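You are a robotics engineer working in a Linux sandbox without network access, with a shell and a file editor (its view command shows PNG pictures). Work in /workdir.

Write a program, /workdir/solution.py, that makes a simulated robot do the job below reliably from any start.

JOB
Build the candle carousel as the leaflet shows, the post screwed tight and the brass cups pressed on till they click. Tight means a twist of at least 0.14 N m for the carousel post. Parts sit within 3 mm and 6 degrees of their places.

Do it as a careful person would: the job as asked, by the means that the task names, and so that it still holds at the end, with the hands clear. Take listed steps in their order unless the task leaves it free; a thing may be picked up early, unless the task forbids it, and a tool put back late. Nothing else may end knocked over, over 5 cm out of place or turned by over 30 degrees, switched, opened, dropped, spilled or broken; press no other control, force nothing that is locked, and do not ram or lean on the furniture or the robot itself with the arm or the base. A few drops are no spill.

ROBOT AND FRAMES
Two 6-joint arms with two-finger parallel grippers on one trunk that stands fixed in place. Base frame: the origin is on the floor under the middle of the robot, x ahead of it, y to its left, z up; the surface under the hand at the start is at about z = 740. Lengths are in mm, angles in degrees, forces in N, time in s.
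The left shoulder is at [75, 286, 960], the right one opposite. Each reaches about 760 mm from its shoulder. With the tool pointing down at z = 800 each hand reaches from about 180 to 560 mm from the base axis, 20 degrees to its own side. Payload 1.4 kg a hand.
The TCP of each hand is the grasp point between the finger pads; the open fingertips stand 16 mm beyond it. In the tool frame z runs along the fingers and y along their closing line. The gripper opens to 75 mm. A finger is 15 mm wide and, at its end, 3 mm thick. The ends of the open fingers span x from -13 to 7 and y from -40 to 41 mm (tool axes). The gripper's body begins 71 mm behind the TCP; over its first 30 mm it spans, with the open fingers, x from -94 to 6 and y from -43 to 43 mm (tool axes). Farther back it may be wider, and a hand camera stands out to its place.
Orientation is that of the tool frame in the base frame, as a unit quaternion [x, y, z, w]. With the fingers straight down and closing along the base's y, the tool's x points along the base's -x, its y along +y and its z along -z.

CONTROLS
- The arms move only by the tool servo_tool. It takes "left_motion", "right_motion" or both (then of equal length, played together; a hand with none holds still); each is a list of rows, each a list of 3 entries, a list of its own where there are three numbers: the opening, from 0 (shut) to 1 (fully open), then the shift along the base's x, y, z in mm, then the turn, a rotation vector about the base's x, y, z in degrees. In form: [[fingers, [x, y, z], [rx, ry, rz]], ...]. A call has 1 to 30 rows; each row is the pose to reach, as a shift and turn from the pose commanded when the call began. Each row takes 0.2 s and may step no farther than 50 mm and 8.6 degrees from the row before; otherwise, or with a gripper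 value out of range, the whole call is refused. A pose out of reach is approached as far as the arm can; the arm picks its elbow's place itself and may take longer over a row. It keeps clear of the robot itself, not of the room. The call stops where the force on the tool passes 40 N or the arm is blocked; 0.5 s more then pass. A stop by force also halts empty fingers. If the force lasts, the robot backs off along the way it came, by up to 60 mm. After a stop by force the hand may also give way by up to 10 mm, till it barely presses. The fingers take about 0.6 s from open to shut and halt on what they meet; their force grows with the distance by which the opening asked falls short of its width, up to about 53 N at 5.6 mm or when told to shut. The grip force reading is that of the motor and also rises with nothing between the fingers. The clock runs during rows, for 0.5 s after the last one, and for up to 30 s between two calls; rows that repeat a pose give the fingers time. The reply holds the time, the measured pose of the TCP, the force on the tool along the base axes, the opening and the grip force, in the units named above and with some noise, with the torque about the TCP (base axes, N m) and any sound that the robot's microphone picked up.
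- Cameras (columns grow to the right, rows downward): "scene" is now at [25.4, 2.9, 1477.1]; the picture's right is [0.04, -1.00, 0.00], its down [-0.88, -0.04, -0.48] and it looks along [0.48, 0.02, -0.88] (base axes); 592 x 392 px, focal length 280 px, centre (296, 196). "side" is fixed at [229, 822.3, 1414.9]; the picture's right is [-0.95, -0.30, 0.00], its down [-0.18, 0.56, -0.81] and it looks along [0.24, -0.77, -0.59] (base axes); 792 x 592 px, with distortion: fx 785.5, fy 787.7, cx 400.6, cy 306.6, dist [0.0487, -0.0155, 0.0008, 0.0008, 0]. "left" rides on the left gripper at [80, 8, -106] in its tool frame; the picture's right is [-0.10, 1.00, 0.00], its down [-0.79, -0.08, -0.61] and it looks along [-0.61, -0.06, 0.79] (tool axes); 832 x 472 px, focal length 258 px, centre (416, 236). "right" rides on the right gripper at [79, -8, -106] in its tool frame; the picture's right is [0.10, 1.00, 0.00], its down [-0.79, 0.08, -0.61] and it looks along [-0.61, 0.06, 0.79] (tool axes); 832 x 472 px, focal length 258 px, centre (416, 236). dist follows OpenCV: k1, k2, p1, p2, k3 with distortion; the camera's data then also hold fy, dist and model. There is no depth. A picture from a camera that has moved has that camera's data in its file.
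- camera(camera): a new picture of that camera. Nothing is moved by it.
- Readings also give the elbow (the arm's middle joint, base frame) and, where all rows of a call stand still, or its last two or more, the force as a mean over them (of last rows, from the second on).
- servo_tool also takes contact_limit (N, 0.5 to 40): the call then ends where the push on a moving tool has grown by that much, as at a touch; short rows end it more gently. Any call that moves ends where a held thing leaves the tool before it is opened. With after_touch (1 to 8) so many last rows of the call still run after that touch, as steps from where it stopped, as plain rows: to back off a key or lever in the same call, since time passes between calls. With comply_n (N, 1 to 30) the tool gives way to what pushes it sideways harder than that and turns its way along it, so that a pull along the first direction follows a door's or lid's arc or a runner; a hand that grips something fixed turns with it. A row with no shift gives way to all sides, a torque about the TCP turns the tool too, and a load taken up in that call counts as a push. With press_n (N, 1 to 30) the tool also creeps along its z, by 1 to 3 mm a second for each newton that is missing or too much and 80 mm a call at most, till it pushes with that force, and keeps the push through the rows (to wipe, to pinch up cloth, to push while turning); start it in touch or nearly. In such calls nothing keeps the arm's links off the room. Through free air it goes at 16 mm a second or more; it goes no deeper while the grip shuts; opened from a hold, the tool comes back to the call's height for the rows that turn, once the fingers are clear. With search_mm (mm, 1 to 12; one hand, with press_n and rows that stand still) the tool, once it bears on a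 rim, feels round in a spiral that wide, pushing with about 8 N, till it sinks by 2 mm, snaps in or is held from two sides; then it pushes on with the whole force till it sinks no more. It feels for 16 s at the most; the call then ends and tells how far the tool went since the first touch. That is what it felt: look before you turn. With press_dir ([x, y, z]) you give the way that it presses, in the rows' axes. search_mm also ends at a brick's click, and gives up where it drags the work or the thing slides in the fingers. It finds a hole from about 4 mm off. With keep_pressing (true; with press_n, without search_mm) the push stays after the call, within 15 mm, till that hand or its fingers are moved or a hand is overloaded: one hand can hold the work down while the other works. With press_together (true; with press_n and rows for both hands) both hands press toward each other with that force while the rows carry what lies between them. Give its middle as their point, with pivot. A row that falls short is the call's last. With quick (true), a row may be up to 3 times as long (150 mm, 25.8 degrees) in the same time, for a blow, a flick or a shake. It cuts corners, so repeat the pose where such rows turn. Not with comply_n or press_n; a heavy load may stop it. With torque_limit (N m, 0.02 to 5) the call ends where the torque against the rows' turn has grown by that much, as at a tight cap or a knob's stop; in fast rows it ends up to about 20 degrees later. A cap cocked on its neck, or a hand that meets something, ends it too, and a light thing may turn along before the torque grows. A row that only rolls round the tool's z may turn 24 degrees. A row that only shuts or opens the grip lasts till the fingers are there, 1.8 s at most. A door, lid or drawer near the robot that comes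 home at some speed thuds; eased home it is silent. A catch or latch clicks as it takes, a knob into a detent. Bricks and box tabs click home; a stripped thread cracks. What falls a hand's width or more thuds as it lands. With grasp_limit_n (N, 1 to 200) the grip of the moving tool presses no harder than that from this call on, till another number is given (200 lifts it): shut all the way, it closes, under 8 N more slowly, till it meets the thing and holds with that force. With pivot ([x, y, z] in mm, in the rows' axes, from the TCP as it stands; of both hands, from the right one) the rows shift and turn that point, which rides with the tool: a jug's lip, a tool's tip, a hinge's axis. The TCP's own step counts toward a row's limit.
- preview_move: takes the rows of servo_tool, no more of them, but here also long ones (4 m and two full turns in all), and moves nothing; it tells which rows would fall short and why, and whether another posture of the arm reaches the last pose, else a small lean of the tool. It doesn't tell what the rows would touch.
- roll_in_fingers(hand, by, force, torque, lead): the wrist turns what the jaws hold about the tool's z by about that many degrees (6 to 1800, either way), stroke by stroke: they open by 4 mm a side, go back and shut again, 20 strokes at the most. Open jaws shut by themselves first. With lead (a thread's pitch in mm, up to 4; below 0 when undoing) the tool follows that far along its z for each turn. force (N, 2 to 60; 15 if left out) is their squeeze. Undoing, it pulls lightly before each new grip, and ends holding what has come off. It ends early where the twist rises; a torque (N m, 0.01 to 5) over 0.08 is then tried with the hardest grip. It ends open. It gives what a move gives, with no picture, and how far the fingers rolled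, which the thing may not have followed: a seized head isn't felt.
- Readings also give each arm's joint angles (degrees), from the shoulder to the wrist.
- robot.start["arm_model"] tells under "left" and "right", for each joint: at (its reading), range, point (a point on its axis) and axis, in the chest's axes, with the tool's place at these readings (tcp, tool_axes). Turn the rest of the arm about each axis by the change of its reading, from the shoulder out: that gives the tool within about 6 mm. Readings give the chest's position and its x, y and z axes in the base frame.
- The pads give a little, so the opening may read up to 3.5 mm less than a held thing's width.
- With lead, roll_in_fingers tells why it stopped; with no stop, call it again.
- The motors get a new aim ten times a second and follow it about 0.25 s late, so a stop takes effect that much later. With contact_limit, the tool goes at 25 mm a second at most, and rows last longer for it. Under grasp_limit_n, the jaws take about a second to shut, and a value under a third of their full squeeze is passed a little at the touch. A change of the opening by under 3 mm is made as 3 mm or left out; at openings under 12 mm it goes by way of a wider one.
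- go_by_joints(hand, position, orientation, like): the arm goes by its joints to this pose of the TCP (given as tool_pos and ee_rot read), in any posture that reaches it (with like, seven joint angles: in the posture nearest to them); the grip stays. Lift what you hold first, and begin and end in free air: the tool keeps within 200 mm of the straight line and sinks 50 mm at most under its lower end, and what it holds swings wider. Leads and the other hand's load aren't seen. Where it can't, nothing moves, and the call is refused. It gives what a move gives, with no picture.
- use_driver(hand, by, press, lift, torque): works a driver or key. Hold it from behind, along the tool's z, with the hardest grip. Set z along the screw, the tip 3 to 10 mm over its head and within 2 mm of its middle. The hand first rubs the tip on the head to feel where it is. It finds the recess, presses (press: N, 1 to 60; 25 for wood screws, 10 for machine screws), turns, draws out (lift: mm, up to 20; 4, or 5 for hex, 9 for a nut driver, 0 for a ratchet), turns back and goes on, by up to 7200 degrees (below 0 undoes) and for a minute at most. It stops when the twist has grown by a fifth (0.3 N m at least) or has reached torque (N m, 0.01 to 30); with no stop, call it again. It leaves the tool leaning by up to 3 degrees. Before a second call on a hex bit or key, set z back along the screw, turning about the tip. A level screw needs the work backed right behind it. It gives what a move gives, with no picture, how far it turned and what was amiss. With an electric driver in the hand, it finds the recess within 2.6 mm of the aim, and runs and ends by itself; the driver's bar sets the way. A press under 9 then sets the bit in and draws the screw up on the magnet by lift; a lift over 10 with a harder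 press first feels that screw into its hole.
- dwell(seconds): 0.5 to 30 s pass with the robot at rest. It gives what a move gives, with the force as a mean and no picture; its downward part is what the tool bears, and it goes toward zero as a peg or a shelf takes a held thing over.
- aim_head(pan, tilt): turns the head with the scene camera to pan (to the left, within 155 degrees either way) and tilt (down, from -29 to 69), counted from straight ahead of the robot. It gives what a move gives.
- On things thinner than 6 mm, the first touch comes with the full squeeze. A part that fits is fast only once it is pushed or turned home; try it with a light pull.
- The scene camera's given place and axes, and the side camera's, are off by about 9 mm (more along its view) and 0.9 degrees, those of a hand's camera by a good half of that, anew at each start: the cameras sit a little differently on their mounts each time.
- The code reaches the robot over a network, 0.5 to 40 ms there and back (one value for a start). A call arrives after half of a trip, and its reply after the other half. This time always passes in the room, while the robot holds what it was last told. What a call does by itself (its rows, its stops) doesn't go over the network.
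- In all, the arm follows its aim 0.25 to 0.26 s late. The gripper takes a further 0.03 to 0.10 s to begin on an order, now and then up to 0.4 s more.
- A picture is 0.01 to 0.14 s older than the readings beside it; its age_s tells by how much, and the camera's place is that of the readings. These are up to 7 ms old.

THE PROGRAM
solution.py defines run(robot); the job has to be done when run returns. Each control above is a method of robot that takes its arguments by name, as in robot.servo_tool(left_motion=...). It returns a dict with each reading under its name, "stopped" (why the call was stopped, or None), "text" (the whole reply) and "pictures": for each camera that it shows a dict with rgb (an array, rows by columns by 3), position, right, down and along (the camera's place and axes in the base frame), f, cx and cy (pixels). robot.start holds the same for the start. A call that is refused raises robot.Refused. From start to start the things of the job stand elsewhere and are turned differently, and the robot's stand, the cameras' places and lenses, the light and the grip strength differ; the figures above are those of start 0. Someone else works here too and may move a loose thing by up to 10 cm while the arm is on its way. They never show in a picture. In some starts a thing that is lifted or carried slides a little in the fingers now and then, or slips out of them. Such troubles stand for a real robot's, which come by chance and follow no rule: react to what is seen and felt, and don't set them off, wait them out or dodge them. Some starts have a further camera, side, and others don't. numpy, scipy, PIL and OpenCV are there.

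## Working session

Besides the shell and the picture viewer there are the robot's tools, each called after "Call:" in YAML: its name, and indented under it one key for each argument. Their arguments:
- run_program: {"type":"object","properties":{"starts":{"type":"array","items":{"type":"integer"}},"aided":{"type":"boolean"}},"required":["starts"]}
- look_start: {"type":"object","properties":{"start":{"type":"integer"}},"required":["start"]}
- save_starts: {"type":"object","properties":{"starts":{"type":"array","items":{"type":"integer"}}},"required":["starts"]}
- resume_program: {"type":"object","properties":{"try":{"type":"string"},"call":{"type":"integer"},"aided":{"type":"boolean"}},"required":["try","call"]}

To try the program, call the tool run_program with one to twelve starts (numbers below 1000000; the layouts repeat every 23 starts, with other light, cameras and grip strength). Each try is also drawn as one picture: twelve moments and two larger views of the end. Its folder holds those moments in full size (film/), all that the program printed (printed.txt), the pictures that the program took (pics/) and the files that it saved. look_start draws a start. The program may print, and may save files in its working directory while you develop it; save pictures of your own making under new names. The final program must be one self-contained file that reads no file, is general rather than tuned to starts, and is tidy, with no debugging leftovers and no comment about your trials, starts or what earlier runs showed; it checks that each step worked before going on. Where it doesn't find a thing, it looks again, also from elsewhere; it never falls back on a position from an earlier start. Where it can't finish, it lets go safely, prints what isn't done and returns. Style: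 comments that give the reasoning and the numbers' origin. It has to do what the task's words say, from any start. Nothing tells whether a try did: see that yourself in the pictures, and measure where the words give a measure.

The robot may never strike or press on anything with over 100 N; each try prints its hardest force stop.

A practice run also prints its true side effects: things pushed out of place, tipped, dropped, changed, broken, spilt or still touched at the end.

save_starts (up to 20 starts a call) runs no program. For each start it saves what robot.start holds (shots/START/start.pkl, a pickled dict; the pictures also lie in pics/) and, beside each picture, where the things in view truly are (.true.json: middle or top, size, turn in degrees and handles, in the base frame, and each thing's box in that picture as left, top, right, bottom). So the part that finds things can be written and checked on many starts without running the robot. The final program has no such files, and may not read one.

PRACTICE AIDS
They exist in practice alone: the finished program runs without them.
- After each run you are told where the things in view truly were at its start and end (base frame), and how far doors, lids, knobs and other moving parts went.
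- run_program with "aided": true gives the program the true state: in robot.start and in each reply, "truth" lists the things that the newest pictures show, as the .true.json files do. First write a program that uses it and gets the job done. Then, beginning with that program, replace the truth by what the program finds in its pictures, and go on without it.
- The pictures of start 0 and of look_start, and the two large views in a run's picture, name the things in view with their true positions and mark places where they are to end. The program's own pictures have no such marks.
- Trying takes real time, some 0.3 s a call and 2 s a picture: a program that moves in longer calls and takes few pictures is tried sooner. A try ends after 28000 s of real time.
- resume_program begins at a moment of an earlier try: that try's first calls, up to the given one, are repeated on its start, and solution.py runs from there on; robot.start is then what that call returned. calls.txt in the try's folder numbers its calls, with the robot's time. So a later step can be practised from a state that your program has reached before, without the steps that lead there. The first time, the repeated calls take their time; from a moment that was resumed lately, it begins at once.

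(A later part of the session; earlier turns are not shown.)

Call:
resume_program:
  try: "014_start3"
  call: 116

```text
start 3: the program ran to its end; ended at 188 s after 26 calls; force stops 0; side effects: cr post is still touched; picture: runs/015_start3/film.png
truly, at the start (base frame, mm): carousel base middle [384.0, -41.0, 757.0], turned -90.0 degrees; red taper candle middle [467.0, -265.0, 785.0], turned -88.0 degrees; wax fir tree middle [224.0, -106.0, 768.0], turned -147.0 degrees; red taper candle middle [469.0, -310.0, 785.0], turned -88.0 degrees; wax fir tree middle [536.0, -315.0, 768.0], turned -125.0 degrees; red taper candle middle [471.0, -355.0, 785.0], turned -88.0 degrees; wax fir tree middle [328.0, -180.0, 768.0], turned 99.0 degrees; red taper candle middle [472.0, -400.0, 785.0], turned -88.0 degrees; wax fir tree middle [368.0, -295.0, 768.0], turned 103.0 degrees; rotor hub middle [298.0, 212.0, 755.0], turned -80.0 degrees; rotor vane middle [424.0, 291.0, 750.0], turned -41.0 degrees; rotor vane middle [203.0, -41.0, 750.0], turned 158.0 degrees; rotor vane middle [546.0, 97.0, 750.0], turned 80.0 degrees; rotor vane middle [384.0, 128.0, 764.0], turned -90.0 degrees; rotor vane middle [440.0, 128.0, 764.0], turned -90.0 degrees; rotor vane middle [562.0, 265.0, 750.0], turned -157.0 degrees
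truly, at the end (base frame, mm): carousel base middle [385.0, -40.0, 757.0], turned -90.0 degrees; red taper candle middle [467.0, -265.0, 785.0], turned -88.0 degrees; wax fir tree middle [224.0, -106.0, 768.0], turned -147.0 degrees; red taper candle middle [469.0, -310.0, 785.0], turned -88.0 degrees; wax fir tree middle [536.0, -315.0, 768.0], turned -125.0 degrees; red taper candle middle [471.0, -355.0, 785.0], turned -88.0 degrees; wax fir tree middle [328.0, -180.0, 768.0], turned 99.0 degrees; red taper candle middle [472.0, -400.0, 785.0], turned -88.0 degrees; wax fir tree middle [368.0, -295.0, 768.0], turned 103.0 degrees; rotor hub middle [298.0, 212.0, 755.0], turned -80.0 degrees; rotor vane middle [424.0, 291.0, 750.0], turned -41.0 degrees; rotor vane middle [203.0, -41.0, 750.0], turned 158.0 degrees; rotor vane middle [546.0, 97.0, 750.0], turned 80.0 degrees; rotor vane middle [384.0, 128.0, 764.0], turned -90.0 degrees; rotor vane middle [440.0, 128.0, 764.0], turned -90.0 degrees; rotor vane middle [562.0, 265.0, 750.0], turned -157.0 degrees
190 back base [381.6 -42.8 740. ] -0.3 [-0.6 -1.2 -0.6] 44.7
28.0 -81 [-0.7  0.6  0.1] [1.7 2.1 9.7] None []
198  base [383.8 -42.8 739.5] -0.3 [1.7 2.1 9.7] 17.9
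20.0 -74 [-0.8  0.6  0.1] [3.9 2.7 9.7] None []
12.0 -67 [-0.7  0.3  0.1] [0.7 1.9 9.4] None []
4.0 -59 [-0.9  0.4  0.1] [ 1.5  2.2 11.2] None []
202  base [383.3 -42.  739.9] -0.2 [ 1.5  2.2 11.2] 17.9
-4.0 -52 [-0.1  0.1  0.1] [-0.3 -0.6  7.3] None []
-12.0 -45 [-0.3 -0.1  0. ] [-0.5  0.4  8.9] None []
-20.0 -38 [-0.2 -0.   0.1] [-0.9 -0.3  8.2] None []
206  base [384.2 -42.  739.2] -0.4 [-0.9 -0.3  8.2] 17.9
-28.0 -31 [-0.2 -0.   0.1] [0.5 0.7 9.5] None []
-36.0 -23 [-0.2 -0.5  0.1] [-6.3 -3.2  6.9] None []
-44.0 -16 [-0.  -0.4  0.1] [-3.  -0.6  7.6] None []
210  base [384.5 -41.8 739.4] -0.4 [-3.  -0.6  7.6] 17.9
-52.0 -9 [-0.2 -0.4  0.1] [0.6 0.1 8.4] None []
-60.0 -2 [-0.4 -0.1  0. ] [-1.1  0.   7. ] None []
```

```bash
cd /workdir && ls && wc -l src/*.py *.py && cat build.py dev.py
```

```text
__pycache__
build.py
col.py
dev.py
exp1.py
exp2.py
fing.py
fit0.py
fit1.py
fit2.py
geo.py
geo1.py
geo2.py
geo3.py
geo4.py
geo5.py
geo6.py
kin0.py
lg.py
main.py
o1.txt
o2.txt
pics
rec.py
resume.txt
rp.py
runs
see.py
shots
solution.py
src
start0
t.py
t2.py
t3.py
truth.py
v
vw.py
   102 src/a_frames.py
   129 src/b_shapes.py
   239 src/c_vision.py
   216 src/d_arm.py
   103 src/e_calibrate.py
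   127 src/f_parts.py
   116 src/g_world.py
   178 src/h_plan.py
   123 src/i_bench.py
    80 src/j_handle.py
     3 build.py
    24 col.py
    40 dev.py
    22 exp1.py
    24 exp2.py
    30 fing.py
    72 fit0.py
    38 fit1.py
    24 fit2.py
    51 geo.py
    53 geo1.py
    15 geo2.py
    28 geo3.py
    27 geo4.py
    25 geo5.py
    35 geo6.py
    26 kin0.py
     7 lg.py
  1413 main.py
    13 rec.py
    23 rp.py
    28 see.py
    19 solution.py
    25 t.py
    16 t2.py
    23 t3.py
    10 truth.py
    25 vw.py
  3552 total
import glob,sys
src=''.join(open(f).read() for f in sorted(glob.glob('/workdir/src/*.py')))
open('/workdir/main.py','w').write(src)
"development only: recording, checkpoints, overlays"
import pickle,os,sys,time,numpy as np,cv2,main
np.set_printoptions(precision=1,suppress=True,linewidth=190)
class Rec:
    def __init__(s,robot,n=0): s.r=robot; s.start=robot.start; s.Refused=robot.Refused; s.n=n; s.log=[]; s.shots=[]; s.marks={}
    def __getattr__(s,name):
        if name.startswith('_'): raise AttributeError(name)
        def call(**k):
            r=getattr(s.r,name)(**k); s.n+=1; s.log.append((s.n,name,k,{a:b for a,b in r.items() if a!='pictures'})); return r
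        return call
R=None
def install(robot,n=0):
    global R; R=Rec(robot,n); look=main.Arm.look; init=main.Fit.__init__
    def look2(a):
        s=look(a); s.rec=dict(n=R.n,arm=a.name,eye=s.eye,tool=s.tool,width=s.width,f=s.f,centre=s.centre,fits=[],tag=sys._getframe(1).f_code.co_name); R.shots.append(s.rec); return s
    def init2(f,shots,shape,prior,*a,**k):
        init(f,shots,shape,prior,*a,**k)
        if len(shots)==1 and hasattr(shots[0],'rec') and shots[0].rec['tag']!='pictures':
            name=[n for n,v in vars(main).items() if v is shape]; shots[0].rec['fits'].append(dict(shape=name[0] if name else '?',pose=f.pose,prior=prior,share=f.share,count=f.count,doubt=f.doubt))
    main.Arm.look=look2; main.Fit.__init__=init2; return R
class P(pickle.Pickler):
    def persistent_id(s,o):
        if isinstance(o,Rec): return ('robot',)
        if isinstance(o,main.Kind): return ('kind',o.name)
        if isinstance(o,main.Shape): return ('shape',[n for n,v in vars(main).items() if v is o][0])
        if isinstance(o,main.Shot): return ('none',)
class U(pickle.Unpickler):
    def persistent_load(s,p): return R if p[0]=='robot' else main.KINDS[p[1]] if p[0]=='kind' else getattr(main,p[1]) if p[0]=='shape' else None
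def mark(job,label=''):
    for a in job.arms: a.reply={k:v for k,v in a.reply.items() if k!='pictures'}
    with open(f'ck_{R.n}.pkl','wb') as f: P(f).dump(job)
    R.marks[R.n]=label
def load(path):
    return U(open(path,'rb')).load()
def save(): pickle.dump(dict(log=R.log,shots=R.shots,marks=R.marks),open('dev.pkl','wb'))
def begin(robot,cls):
    "a fresh job, or the checkpoint named in /workdir/resume.txt if this is a resumed try"
    if robot.start.get('clock',0)>0 or 'left_tool_pos' not in robot.start:
        d,n=open('/workdir/resume.txt').read().split(); install(robot,int(n)); job=load(f'/workdir/runs/{d}/ck_{n}.pkl'); job.__class__=cls; return job,True
    return cls(install(robot)),False
```

```bash
cd /workdir && cat src/a_frames.py src/b_shapes.py src/c_vision.py
```

```text
"""Builds the candle carousel in the leaflet's order: post, trees, cups, candles, hub, vanes.

The motors' readings miss the true hand by degrees, so everything rests on the hand cameras:
the arms are first calibrated on the carousel's base, every part is found by fitting its shape
to pictures, and each part is steered onto its seat with both of them in one picture.
Lengths are in mm, angles in degrees, and a pose is a 4 x 4 matrix.
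"""
import itertools
from functools import cached_property

import cv2
import numpy as np
from scipy import ndimage
from scipy.optimize import least_squares
from scipy.spatial import ConvexHull, cKDTree
from scipy.spatial.transform import Rotation


class Trouble(Exception):
    """One attempt at a step went wrong; the caller may look again and retry."""


# ---------------------------------------------------------------------------------------------
# Poses
# ---------------------------------------------------------------------------------------------

X, Y, Z = np.eye(3)
TABLE = 740.0


def norm(v):
    return np.linalg.norm(v, axis=-1)


def unit(v):
    return v / np.maximum(norm(v), 1e-9)[..., None]


def wrap(angle, period=360.0):
    return (angle + period / 2) % period - period / 2


def ramp(x, zero, one):
    return np.clip((x - zero) / (one - zero), 0, 1)


def shift(v):
    pose = np.eye(4)
    pose[:3, 3] = v
    return pose


def turn(rotvec, about=(0, 0, 0)):
    pose = np.eye(4)
    pose[:3, :3] = cv2.Rodrigues(np.radians(np.asarray(rotvec, float)))[0]
    pose[:3, 3] = about - pose[:3, :3] @ about
    return pose


def twist(step, about):
    """A turn by step[3:] about a point, then a shift by step[:3]."""
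    return shift(step[:3]) @ turn(step[3:], about)


def inv(pose):
    return np.linalg.inv(pose)


def apply(pose, points):
    return np.asarray(points, float) @ pose[:3, :3].T + pose[:3, 3]


def rotvec(pose):
    return Rotation.from_matrix(pose[..., :3, :3]).as_rotvec(degrees=True)


def gap(to, start, point=(0, 0, 0)):
    """The twist from one pose to another, about a point given in the body's own frame."""
    return np.r_[apply(to, point) - apply(start, point), rotvec(to @ inv(start))]


def heading(v):
    return np.degrees(np.arctan2(v[1], v[0]))


def angle_between(a, b):
    return np.degrees(np.arctan2(norm(np.cross(a, b)), np.dot(a, b)))


def tilt(pose):
    return angle_between(pose[:3, 2], Z)


def swing(a, b):
    """The shortest rotation vector that takes direction a to direction b."""
    return unit(np.cross(a, b)) * angle_between(a, b)


def tool_pose(position, yaw=0.0, pitch=0.0, roll=0.0):
    """Fingers down, the camera looking along yaw; pitch leans the fingertips that way."""
    return (shift(position) @ turn(yaw * Z) @ turn(roll * X) @ turn(-pitch * Y)
            @ np.diag([-1.0, 1, -1, 1]))


# ---------------------------------------------------------------------------------------------
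# Shapes. All sizes were measured in close pictures. A round part's origin is the middle of its
# underside, with z along its axis.
# ---------------------------------------------------------------------------------------------

def circle(radius, height, count=32, centre=(0, 0)):
    a = np.radians(np.arange(count) * 360 / count)
    return np.c_[centre[0] + radius * np.cos(a), centre[1] + radius * np.sin(a),
                 np.full(count, float(height))]


def lathe(*profile, count=32, centre=(0, 0)):
    """A convex turned piece, from (radius, height) pairs."""
    return np.vstack([circle(r, z, count, centre) for r, z in profile])


def box(xs, ys, zs):
    return np.array(list(itertools.product(xs, ys, zs)), float)


def polar(radius, angle):
    return radius * np.array([np.cos(np.radians(angle)), np.sin(np.radians(angle))])


class Shape:
    """A union of convex pieces in one colour, perhaps with dark holes that open upwards."""

    def __init__(self, colour, pieces, mouths=None):
        self.colour, self.pieces, self.mouths = colour, pieces, mouths
        self.corners = np.vstack(pieces) if pieces else mouths[0]
        self.middle = (self.corners.min(0) + self.corners.max(0)) / 2

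    @cached_property
    def planes(self):
        return [np.unique(ConvexHull(piece).equations.round(4), axis=0) for piece in self.pieces]

    def distance(self, points):
        """From each point to the shape (a little short near corners); negative inside."""
        return np.min([(points @ p[:, :3].T + p[:, 3]).max(1) for p in self.planes], axis=0)

    def scatter(self, nearest, farthest, count):
        """Evenly spread points whose distance from the shape lies in a range."""
        points = np.random.default_rng(0).uniform(self.corners.min(0) - farthest,
                                                  self.corners.max(0) + farthest, (40000, 3))
        distance = self.distance(points)
        points = points[(distance > nearest) & (distance < farthest)]
        chosen, apart = [], np.full(len(points), np.inf)
        for _ in range(count):
            chosen.append(points[apart.argmax()])
            apart = np.minimum(apart, norm(points - chosen[-1]))
        return np.array(chosen)

    @cached_property
    def core(self):
        return self.scatter(-99, -0.8, 60)

    @cached_property
    def halo(self):
        return self.scatter(4, 8, 80)

    @cached_property
    def skin(self):
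        """Points about 4 mm apart on the surface, for checking clearance."""
        area = sum(ConvexHull(piece).area for piece in self.pieces)
        return self.scatter(-1.5, 0.3, min(int(area / 16), 2500))


def round_mouths(radius, height, centres, count=24):
    return (np.vstack([circle(radius, height, count, c) for c in centres]),
            np.vstack([circle(1, 0, count) for _ in centres]))


def slot_mouths(x0, x1, y, height, poses):
    t, one = np.linspace(0.15, 0.85, 5), np.ones(5)
    points = np.vstack([np.c_[x0 + (x1 - x0) * t, s * y * one, height * one] for s in (-1, 1)]
                       + [np.c_[x * one, y * (2 * t - 1), height * one] for x in (x0, x1)])
    outward = np.repeat([-Y, Y, -X, X], 5, axis=0)
    return (np.vstack([apply(pose, points) for pose in poses]),
            np.vstack([outward @ pose[:3, :3].T for pose in poses]))


def bevelled(xs, ys, zs, bevel=0.6):
    inner = [np.add(span, (bevel, -bevel)) for span in (xs, ys, zs)]
    return np.vstack([box(xs, *inner[1:]), box(inner[0], ys, inner[2]), box(*inner[:2], zs)])


def fingers(width):
    """Both fingers in the tool frame. A station is z, near x, far x and thickness."""
    stations = [(16, 6.5, -3.9, 2.8), (12, 5.6, -7.9, 3.4), (0, 6.8, -18.2, 5.4),
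                (-12, 6.8, -25.4, 7.8), (-30, 6.8, -33.3, 15.4), (-55, 6.8, -52, 25.8)]
    pieces = []
    for side in (-1, 1):
        rings = [np.array([[near, 0, z], [far, 0, z], [near, t, z], [far, min(t, 3 + t / 5), z]])
                 * [1, side, 1] + side * width / 2 * Y for z, near, far, t in stations]
        pieces += [np.vstack(rings[a:b]) for a, b in ((0, 3), (2, 4), (3, 5), (4, 6))]
    return Shape("dark", pieces)


def gripper(width):
    """All of the hand that its own camera sees: fingers, their sliders and the body."""
    slider = width / 2 + 28
    return Shape("dark", fingers(width).pieces + [box((-70, 8), (-slider, slider), (-72, -55)),
                                                  box((-94, 10), (-50, 50), (-125, -62))])


HOLES = [polar(54, 45 + 90 * k) for k in range(4)]
PINS = [polar(78, 90 * k) for k in range(4)]
BASE = Shape("brown", [lathe((98, 0), (100, 2.2), (100, 17), (97, 20), count=96)],
             round_mouths(8.4, 19, HOLES))
POST = Shape("beech", [lathe((13, 0), (14, 1), (14, 31), (9, 39)), lathe((9, 39), (7.9, 113.5)),
                       lathe((7.9, 113.5), (10.9, 120.5), (10.9, 123.5))])
TREE = Shape("green", [lathe((7, 0), (8, 1), (8, 10.5)),
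                       lathe((14.5, 10.5), (14.5, 18.3), (10.7, 27.7)),
                       lathe((12, 27.7), (12, 31.2), (6.6, 40.1)),
                       lathe((8.5, 40.1), (8.5, 42.5), (0.8, 56))])
CUP = Shape("brass", [lathe((11.7, 0), (12.4, 0.7), (12.4, 2.6), (10.8, 9)),
                      lathe((10.8, 9), (9.6, 20.7)), lathe((9.6, 20.7), (12.7, 23.4), (12.7, 24.4))])
CANDLE = Shape("red", [lathe((6.3, 0), (7, 0.7), (7, 60), (3, 70))])
SLOTS = [turn(60 * k * Z) for k in range(6)]
HUB = Shape("red", [lathe((16, 0), (28, 5), (28, 30.3), (27.3, 31), count=64)],
            slot_mouths(14.8, 24.15, 3.15, 29.9, SLOTS))
# A vane's origin is where the tenon leaves the bar; x runs out to the blade, the tenon along -z.
VANE = Shape("birch", [
    bevelled((-5.5, 34.3), (-5, 5), (0, 12)),
    np.vstack([box((-4.5, 4.5), (-3, 3), (1, -12)), box((-3.5, 3.5), (-2, 2), (-13,))]),
    apply(shift(6 * Z) @ turn(30 * X), np.vstack([
        box((x,), (-half, half), (-1.2, 1.2)) for x, half in ((28, 7), (85.6, 19), (94.5, 12))]))])


# ---------------------------------------------------------------------------------------------
# Pictures
# ---------------------------------------------------------------------------------------------

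TABLE_RGB = np.float32([95, 122, 150])  # every picture is balanced so that the table has this


def sample(image, uv):
    uv = np.asarray(uv, np.float32)
    return cv2.remap(image, uv[..., 0], uv[..., 1], cv2.INTER_LINEAR,
                     borderMode=cv2.BORDER_REPLICATE)


class Shot:
    """A hand camera's picture, with the true pose of the camera as far as it is known."""

    def __init__(self, picture, eye):
        self.raw, self.eye = picture["rgb"], eye
        self.f = picture["f"]
        self.centre = np.array([picture["cx"], picture["cy"]]) - 0.5
        self.hidden = np.zeros(self.raw.shape[:2], np.float32)  # 1 where the gripper is
        self.maps = {}

    @cached_property
    def rgb(self):
        rgb = self.raw.astype(np.float32)
        some = rgb[::4, ::4].reshape(-1, 3)
        blue = some[(some[:, 2] > 1.35 * some[:, 0]) & (some[:, 2] > 1.1 * some[:, 1])
                    & (some[:, 2] > 80)]
        return rgb * (TABLE_RGB / np.median(blue, axis=0)) if len(blue) > 300 else rgb

    @cached_property
    def logs(self):
        """log(R/G), log(G/B), which shade hardly changes, and the log of the brightness."""
        r, g, b = cv2.split(np.log(cv2.GaussianBlur(self.rgb, (0, 0), 0.6) + 4))
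        return r - g, g - b, np.maximum(np.maximum(r, g), b) - np.float32(np.log(154))

    def colour(self, name):
        """How well each pixel has a material's colour, from 0 to 1."""
        if name not in self.maps:
            self.maps[name] = COLOURS[name](*self.logs).astype(np.float32)
        return self.maps[name]

    def project(self, points):
        p = (np.asarray(points, float) - self.eye[:3, 3]) @ self.eye[:3, :3]
        return p[..., :2] / np.maximum(p[..., 2:], 1.0) * self.f + self.centre

    def sees(self, uv):
        rows, columns = self.hidden.shape
        inside = (uv > 3).all(-1) & (uv[..., 0] < columns - 4) & (uv[..., 1] < rows - 4)
        return inside & (sample(self.hidden, uv[None])[0] < 0.5)

    def flat(self, image, height, origin, size, cell):
        """The picture laid onto a level plane; the result's rows run along x."""
        grid = np.array([[0, cell, origin[0]], [cell, 0, origin[1]], [0, 0, height], [0, 0, 1]])
        lens = np.array([[self.f, 0, self.centre[0]], [0, self.f, self.centre[1]], [0, 0, 1]])
        to_picture = lens @ inv(self.eye)[:3] @ grid
        flat = cv2.warpPerspective(image, to_picture, (size[1], size[0]),
                                   flags=cv2.INTER_LINEAR | cv2.WARP_INVERSE_MAP)
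        depth = (to_picture[2, 0] * np.arange(size[1]) + to_picture[2, 2]
                 + to_picture[2, 1] * np.arange(size[0])[:, None])
        flat[depth < 20] = 0
        return flat

    def hulls(self, shape, pose):
        return [cv2.convexHull(self.project(apply(pose, piece)).astype(np.float32))[:, 0]
                for piece in shape.pieces]

    def mask(self, shape, pose, grow=0):
        mask = np.zeros(self.hidden.shape, np.uint8)
        for hull in self.hulls(shape, pose):
            cv2.fillConvexPoly(mask, np.int32(np.clip(hull, -3000, 3000) * 8), 1, shift=3)
        return cv2.dilate(mask, np.ones((2 * grow + 1,) * 2, np.uint8)) if grow else mask


def hue(u, v):
    return np.degrees(np.arctan2(u, v))


# u = log(R/G), v = log(G/B), w = log brightness, as Shot.logs gives them. Typical (u, v), read
# off balanced pictures: table (-.25, -.21), base (.37, .28), post (.27, .40), vane (.11, .30),
# brass (.2, 1), red (1, 0), tree (-.6, .4), fingers and paper (0, 0).
COLOURS = {
    "table": lambda u, v, w: ramp(-u - v, 0.1, 0.3) * ramp(-v, 0.0, 0.1),
    "green": lambda u, v, w: ramp(np.minimum(-u, v + 0.1), 0.08, 0.25),
    "red": lambda u, v, w: ramp(u - 1.2 * np.maximum(v, 0), 0.28, 0.5),
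    "brown": lambda u, v, w: (ramp(u + v, 0.1, 0.35) * ramp(hue(u, v), 36, 44)
                              * ramp(hue(u, v), 85, 72)),
    "beech": lambda u, v, w: (ramp(u + v, 0.3, 0.48) * ramp(hue(u, v), 45, 39)
                              * ramp(hue(u, v), 20, 27) * ramp(v, 0.85, 0.65)),
    "birch": lambda u, v, w: (ramp(u + v, 0.12, 0.24) * ramp(hue(u, v), 38, 30)
                              * ramp(hue(u, v), -10, 5) * ramp(v, 0.7, 0.55)),
    "brass": lambda u, v, w: ramp(v - 0.8 * np.abs(u), 0.25, 0.45),
    "dark": lambda u, v, w: ramp(w, -0.35, -0.7) * ramp(np.hypot(u, v), 0.26, 0.14),
    "shade": lambda u, v, w: -1.6 * w,
}


def silhouette(shot, shape, pose, spacing=2.5):
    """Points on the outline of a union of convex pieces, and its outward normals there."""
    rings = []
    for piece in shape.pieces:
        uv = shot.project(apply(pose, piece))
        order = cv2.convexHull(uv.astype(np.float32), returnPoints=False)[:, 0]
        corners = uv[order]
        sides = np.roll(corners, -1, axis=0) - corners
        rings.append((piece[order], corners, unit(sides[:, ::-1] * [1, -1]), norm(sides)))
    points, normals = [], []
    for own, (piece, corners, outward, lengths) in enumerate(rings):
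        ends = np.r_[0, np.cumsum(lengths)]
        along = np.arange(0.3, ends[-1], max(spacing, ends[-1] / 200))
        k = np.searchsorted(ends, along) - 1
        share = ((along - ends[k]) / lengths[k])[:, None]
        on = piece[k] * (1 - share) + np.roll(piece, -1, axis=0)[k] * share
        beside = shot.project(apply(pose, on)) + 0.8 * outward[k]
        free = np.ones(len(k), bool)
        for other, (_, corners2, outward2, _) in enumerate(rings):
            if other != own:
                free &= (beside @ outward2.T - (corners2 * outward2).sum(1)).max(1) > 0
        points.append(on[free])
        normals.append(outward[k][free])
    return np.vstack(points), np.vstack(normals)


def mouth_edges(shot, shape, pose):
    """Points round the mouths of holes that face the camera, with normals out of the hole."""
    points, outward = shape.mouths
    world = apply(pose, points)
    facing = unit(shot.eye[:3, 3] - world) @ pose[:3, 2] > 0.25
    along = shot.project(apply(pose, points + 0.1 * np.cross(Z, outward))) - shot.project(world)
    return points[facing], unit(along[:, ::-1] * [-1, 1])[facing]


def seek(shot, uv, normals, colour, reach):
    """Along each normal, the place where a colour ends: offsets in pixels, and weights.

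    The colour map only picks the edge. Its exact place is where the picture itself changes
    fastest, which does not depend on thresholds.
    """
    steps = np.arange(-reach - 3, reach + 3.1, 0.5)
    lines = uv[:, None] + steps[:, None] * normals[:, None]
    beside = 0.8 * normals[:, None, ::-1] * [1, -1]
    rgb, amount = (sum(sample(image, lines + k * beside) for k in (-1, 0, 1)) / 3
                   for image in (shot.rgb, shot.colour(colour)))
    change = norm(ndimage.gaussian_filter1d(rgb, 1.3, axis=1, order=1)) * 2
    fall = ndimage.correlate1d(amount, np.array([1, 1, 1, 1, .5, 0, -.5, -1, -1, -1, -1]) / 4.5,
                               axis=1)
    peak = (change >= np.roll(change, 1, 1)) & (change > np.roll(change, -1, 1))
    merit = (np.clip(fall, 0, 1) * change / (change + 12) * peak * (np.abs(steps) <= reach)
             * np.exp(-0.5 * (steps / reach) ** 2))
    k, rows = np.clip(merit.argmax(1), 1, len(steps) - 2), np.arange(len(uv))
    before, at, after = change[rows, k - 1], change[rows, k], change[rows, k + 1]
    offset = steps[k] + 0.25 * (before - after) / np.minimum(before - 2 * at + after, -1e-6)
    weight = ramp(fall[rows, k], 0.1, 0.4) * ramp(at, 2.5, 10) * (merit[rows, k] > 0)
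    return np.where(weight > 0, offset, 0), weight


def find_edges(shot, shape, pose, reach, covered=None):
    """A shape's edges in a picture: (points on the shape, normals, pixels found, weights)."""
    sets = [(*silhouette(shot, shape, pose), shape.colour)] if shape.pieces else []
    if shape.mouths is not None:
        sets.append((*mouth_edges(shot, shape, pose), "shade"))
    found = [(np.zeros((0, 3)), np.zeros((0, 2)), np.zeros((0, 2)), np.zeros(0))]
    for points, normals, colour in sets:
        if not len(points):
            continue
        uv = shot.project(apply(pose, points))
        seen = shot.sees(uv)
        if covered is not None:
            seen &= sample(covered, uv[None])[0] == 0
        if seen.any():
            offset, weight = seek(shot, uv[seen], normals[seen], colour, reach)
            found.append((points[seen], normals[seen],
                          uv[seen] + offset[:, None] * normals[seen], weight))
    return [np.concatenate(column) for column in zip(*found)]


def edge_equations(shot, pose, edges, about):
    """How far the edges miss (pixels), and how a twist of the shape about a point changes it."""
    points, normals, pixels, _ = edges
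    world = apply(pose, points)
    p = (world - shot.eye[:3, 3]) @ shot.eye[:3, :3]
    slope = np.c_[normals, -(normals * p[:, :2]).sum(1) / p[:, 2]] * shot.f / p[:, 2:]
    slope = slope @ shot.eye[:3, :3].T
    miss = ((shot.project(world) - pixels) * normals).sum(1)
    return miss, np.c_[slope, np.radians(np.cross(world - about, slope))]


EDGE_NOISE = 0.7  # pixels; twice the scatter of one point, since neighbours err alike


class Fit:
    """A shape's pose in one or more pictures, found by pulling its edges onto theirs.

    `spread` tells how far the pose may be from `prior` (one sigma: three shifts of the shape's
    middle and three turns, along `axes`). `share` is the part of the edges in view that lie
    where they should, which tells whether the thing is there at all.
    """

    def __init__(self, shots, shape, prior, spread, reaches=(8, 5, 3, 2, 2), start=None,
                 axes=np.eye(3), covered=None):
        stiffness = np.kron(np.eye(2), axes[:3, :3]) / np.asarray(spread, float)
        stiffness = stiffness @ stiffness.T
        covered = covered or [None] * len(shots)
        pose = prior if start is None else start
        for reach in reaches:
            self.edges = [find_edges(s, shape, pose, reach, c) for s, c in zip(shots, covered)]
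            strength = np.concatenate([e[3] for e in self.edges])
            for width in (reach / 2, reach / 3, reach / 4):
                about = apply(pose, shape.middle)
                miss, slope = map(np.concatenate, zip(*(
                    edge_equations(s, pose, e, about) for s, e in zip(shots, self.edges))))
                weight = strength / (1 + (miss / width) ** 2) ** 2 / EDGE_NOISE ** 2
                self.information = slope.T * weight @ slope
                step = np.linalg.solve(
                    self.information + stiffness,
                    stiffness @ gap(prior, pose, shape.middle) - slope.T @ (weight * miss))
                pose = twist(step, about) @ pose
        self.pose = pose
        self.count = len(miss)
        self.share = ((np.abs(miss) < 1.1) & (strength > 0.2)).sum() / max(len(miss), 20)
        self.doubt = np.sqrt(np.diag(inv(self.information + stiffness)))


def best_turn(shots, shape, pose, period):
    """The pose turned about its own axis so that its holes lie on the darkest places."""
    points, outward = shape.mouths

    def darkness(turned):
        total = 0.0
        for shot in shots:
            inner, outer = (shot.project(apply(turned, points + k * outward)) for k in (-2.5, 3))
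            contrast = np.diff(sample(shot.colour("shade"), np.array([outer, inner])), axis=0)[0]
            total += np.clip(contrast, -1, 1) @ (shot.sees(inner) & shot.sees(outer))
        return total

    return max((pose @ turn(a * Z) for a in np.arange(-period / 2, period / 2, 2)), key=darkness)
```

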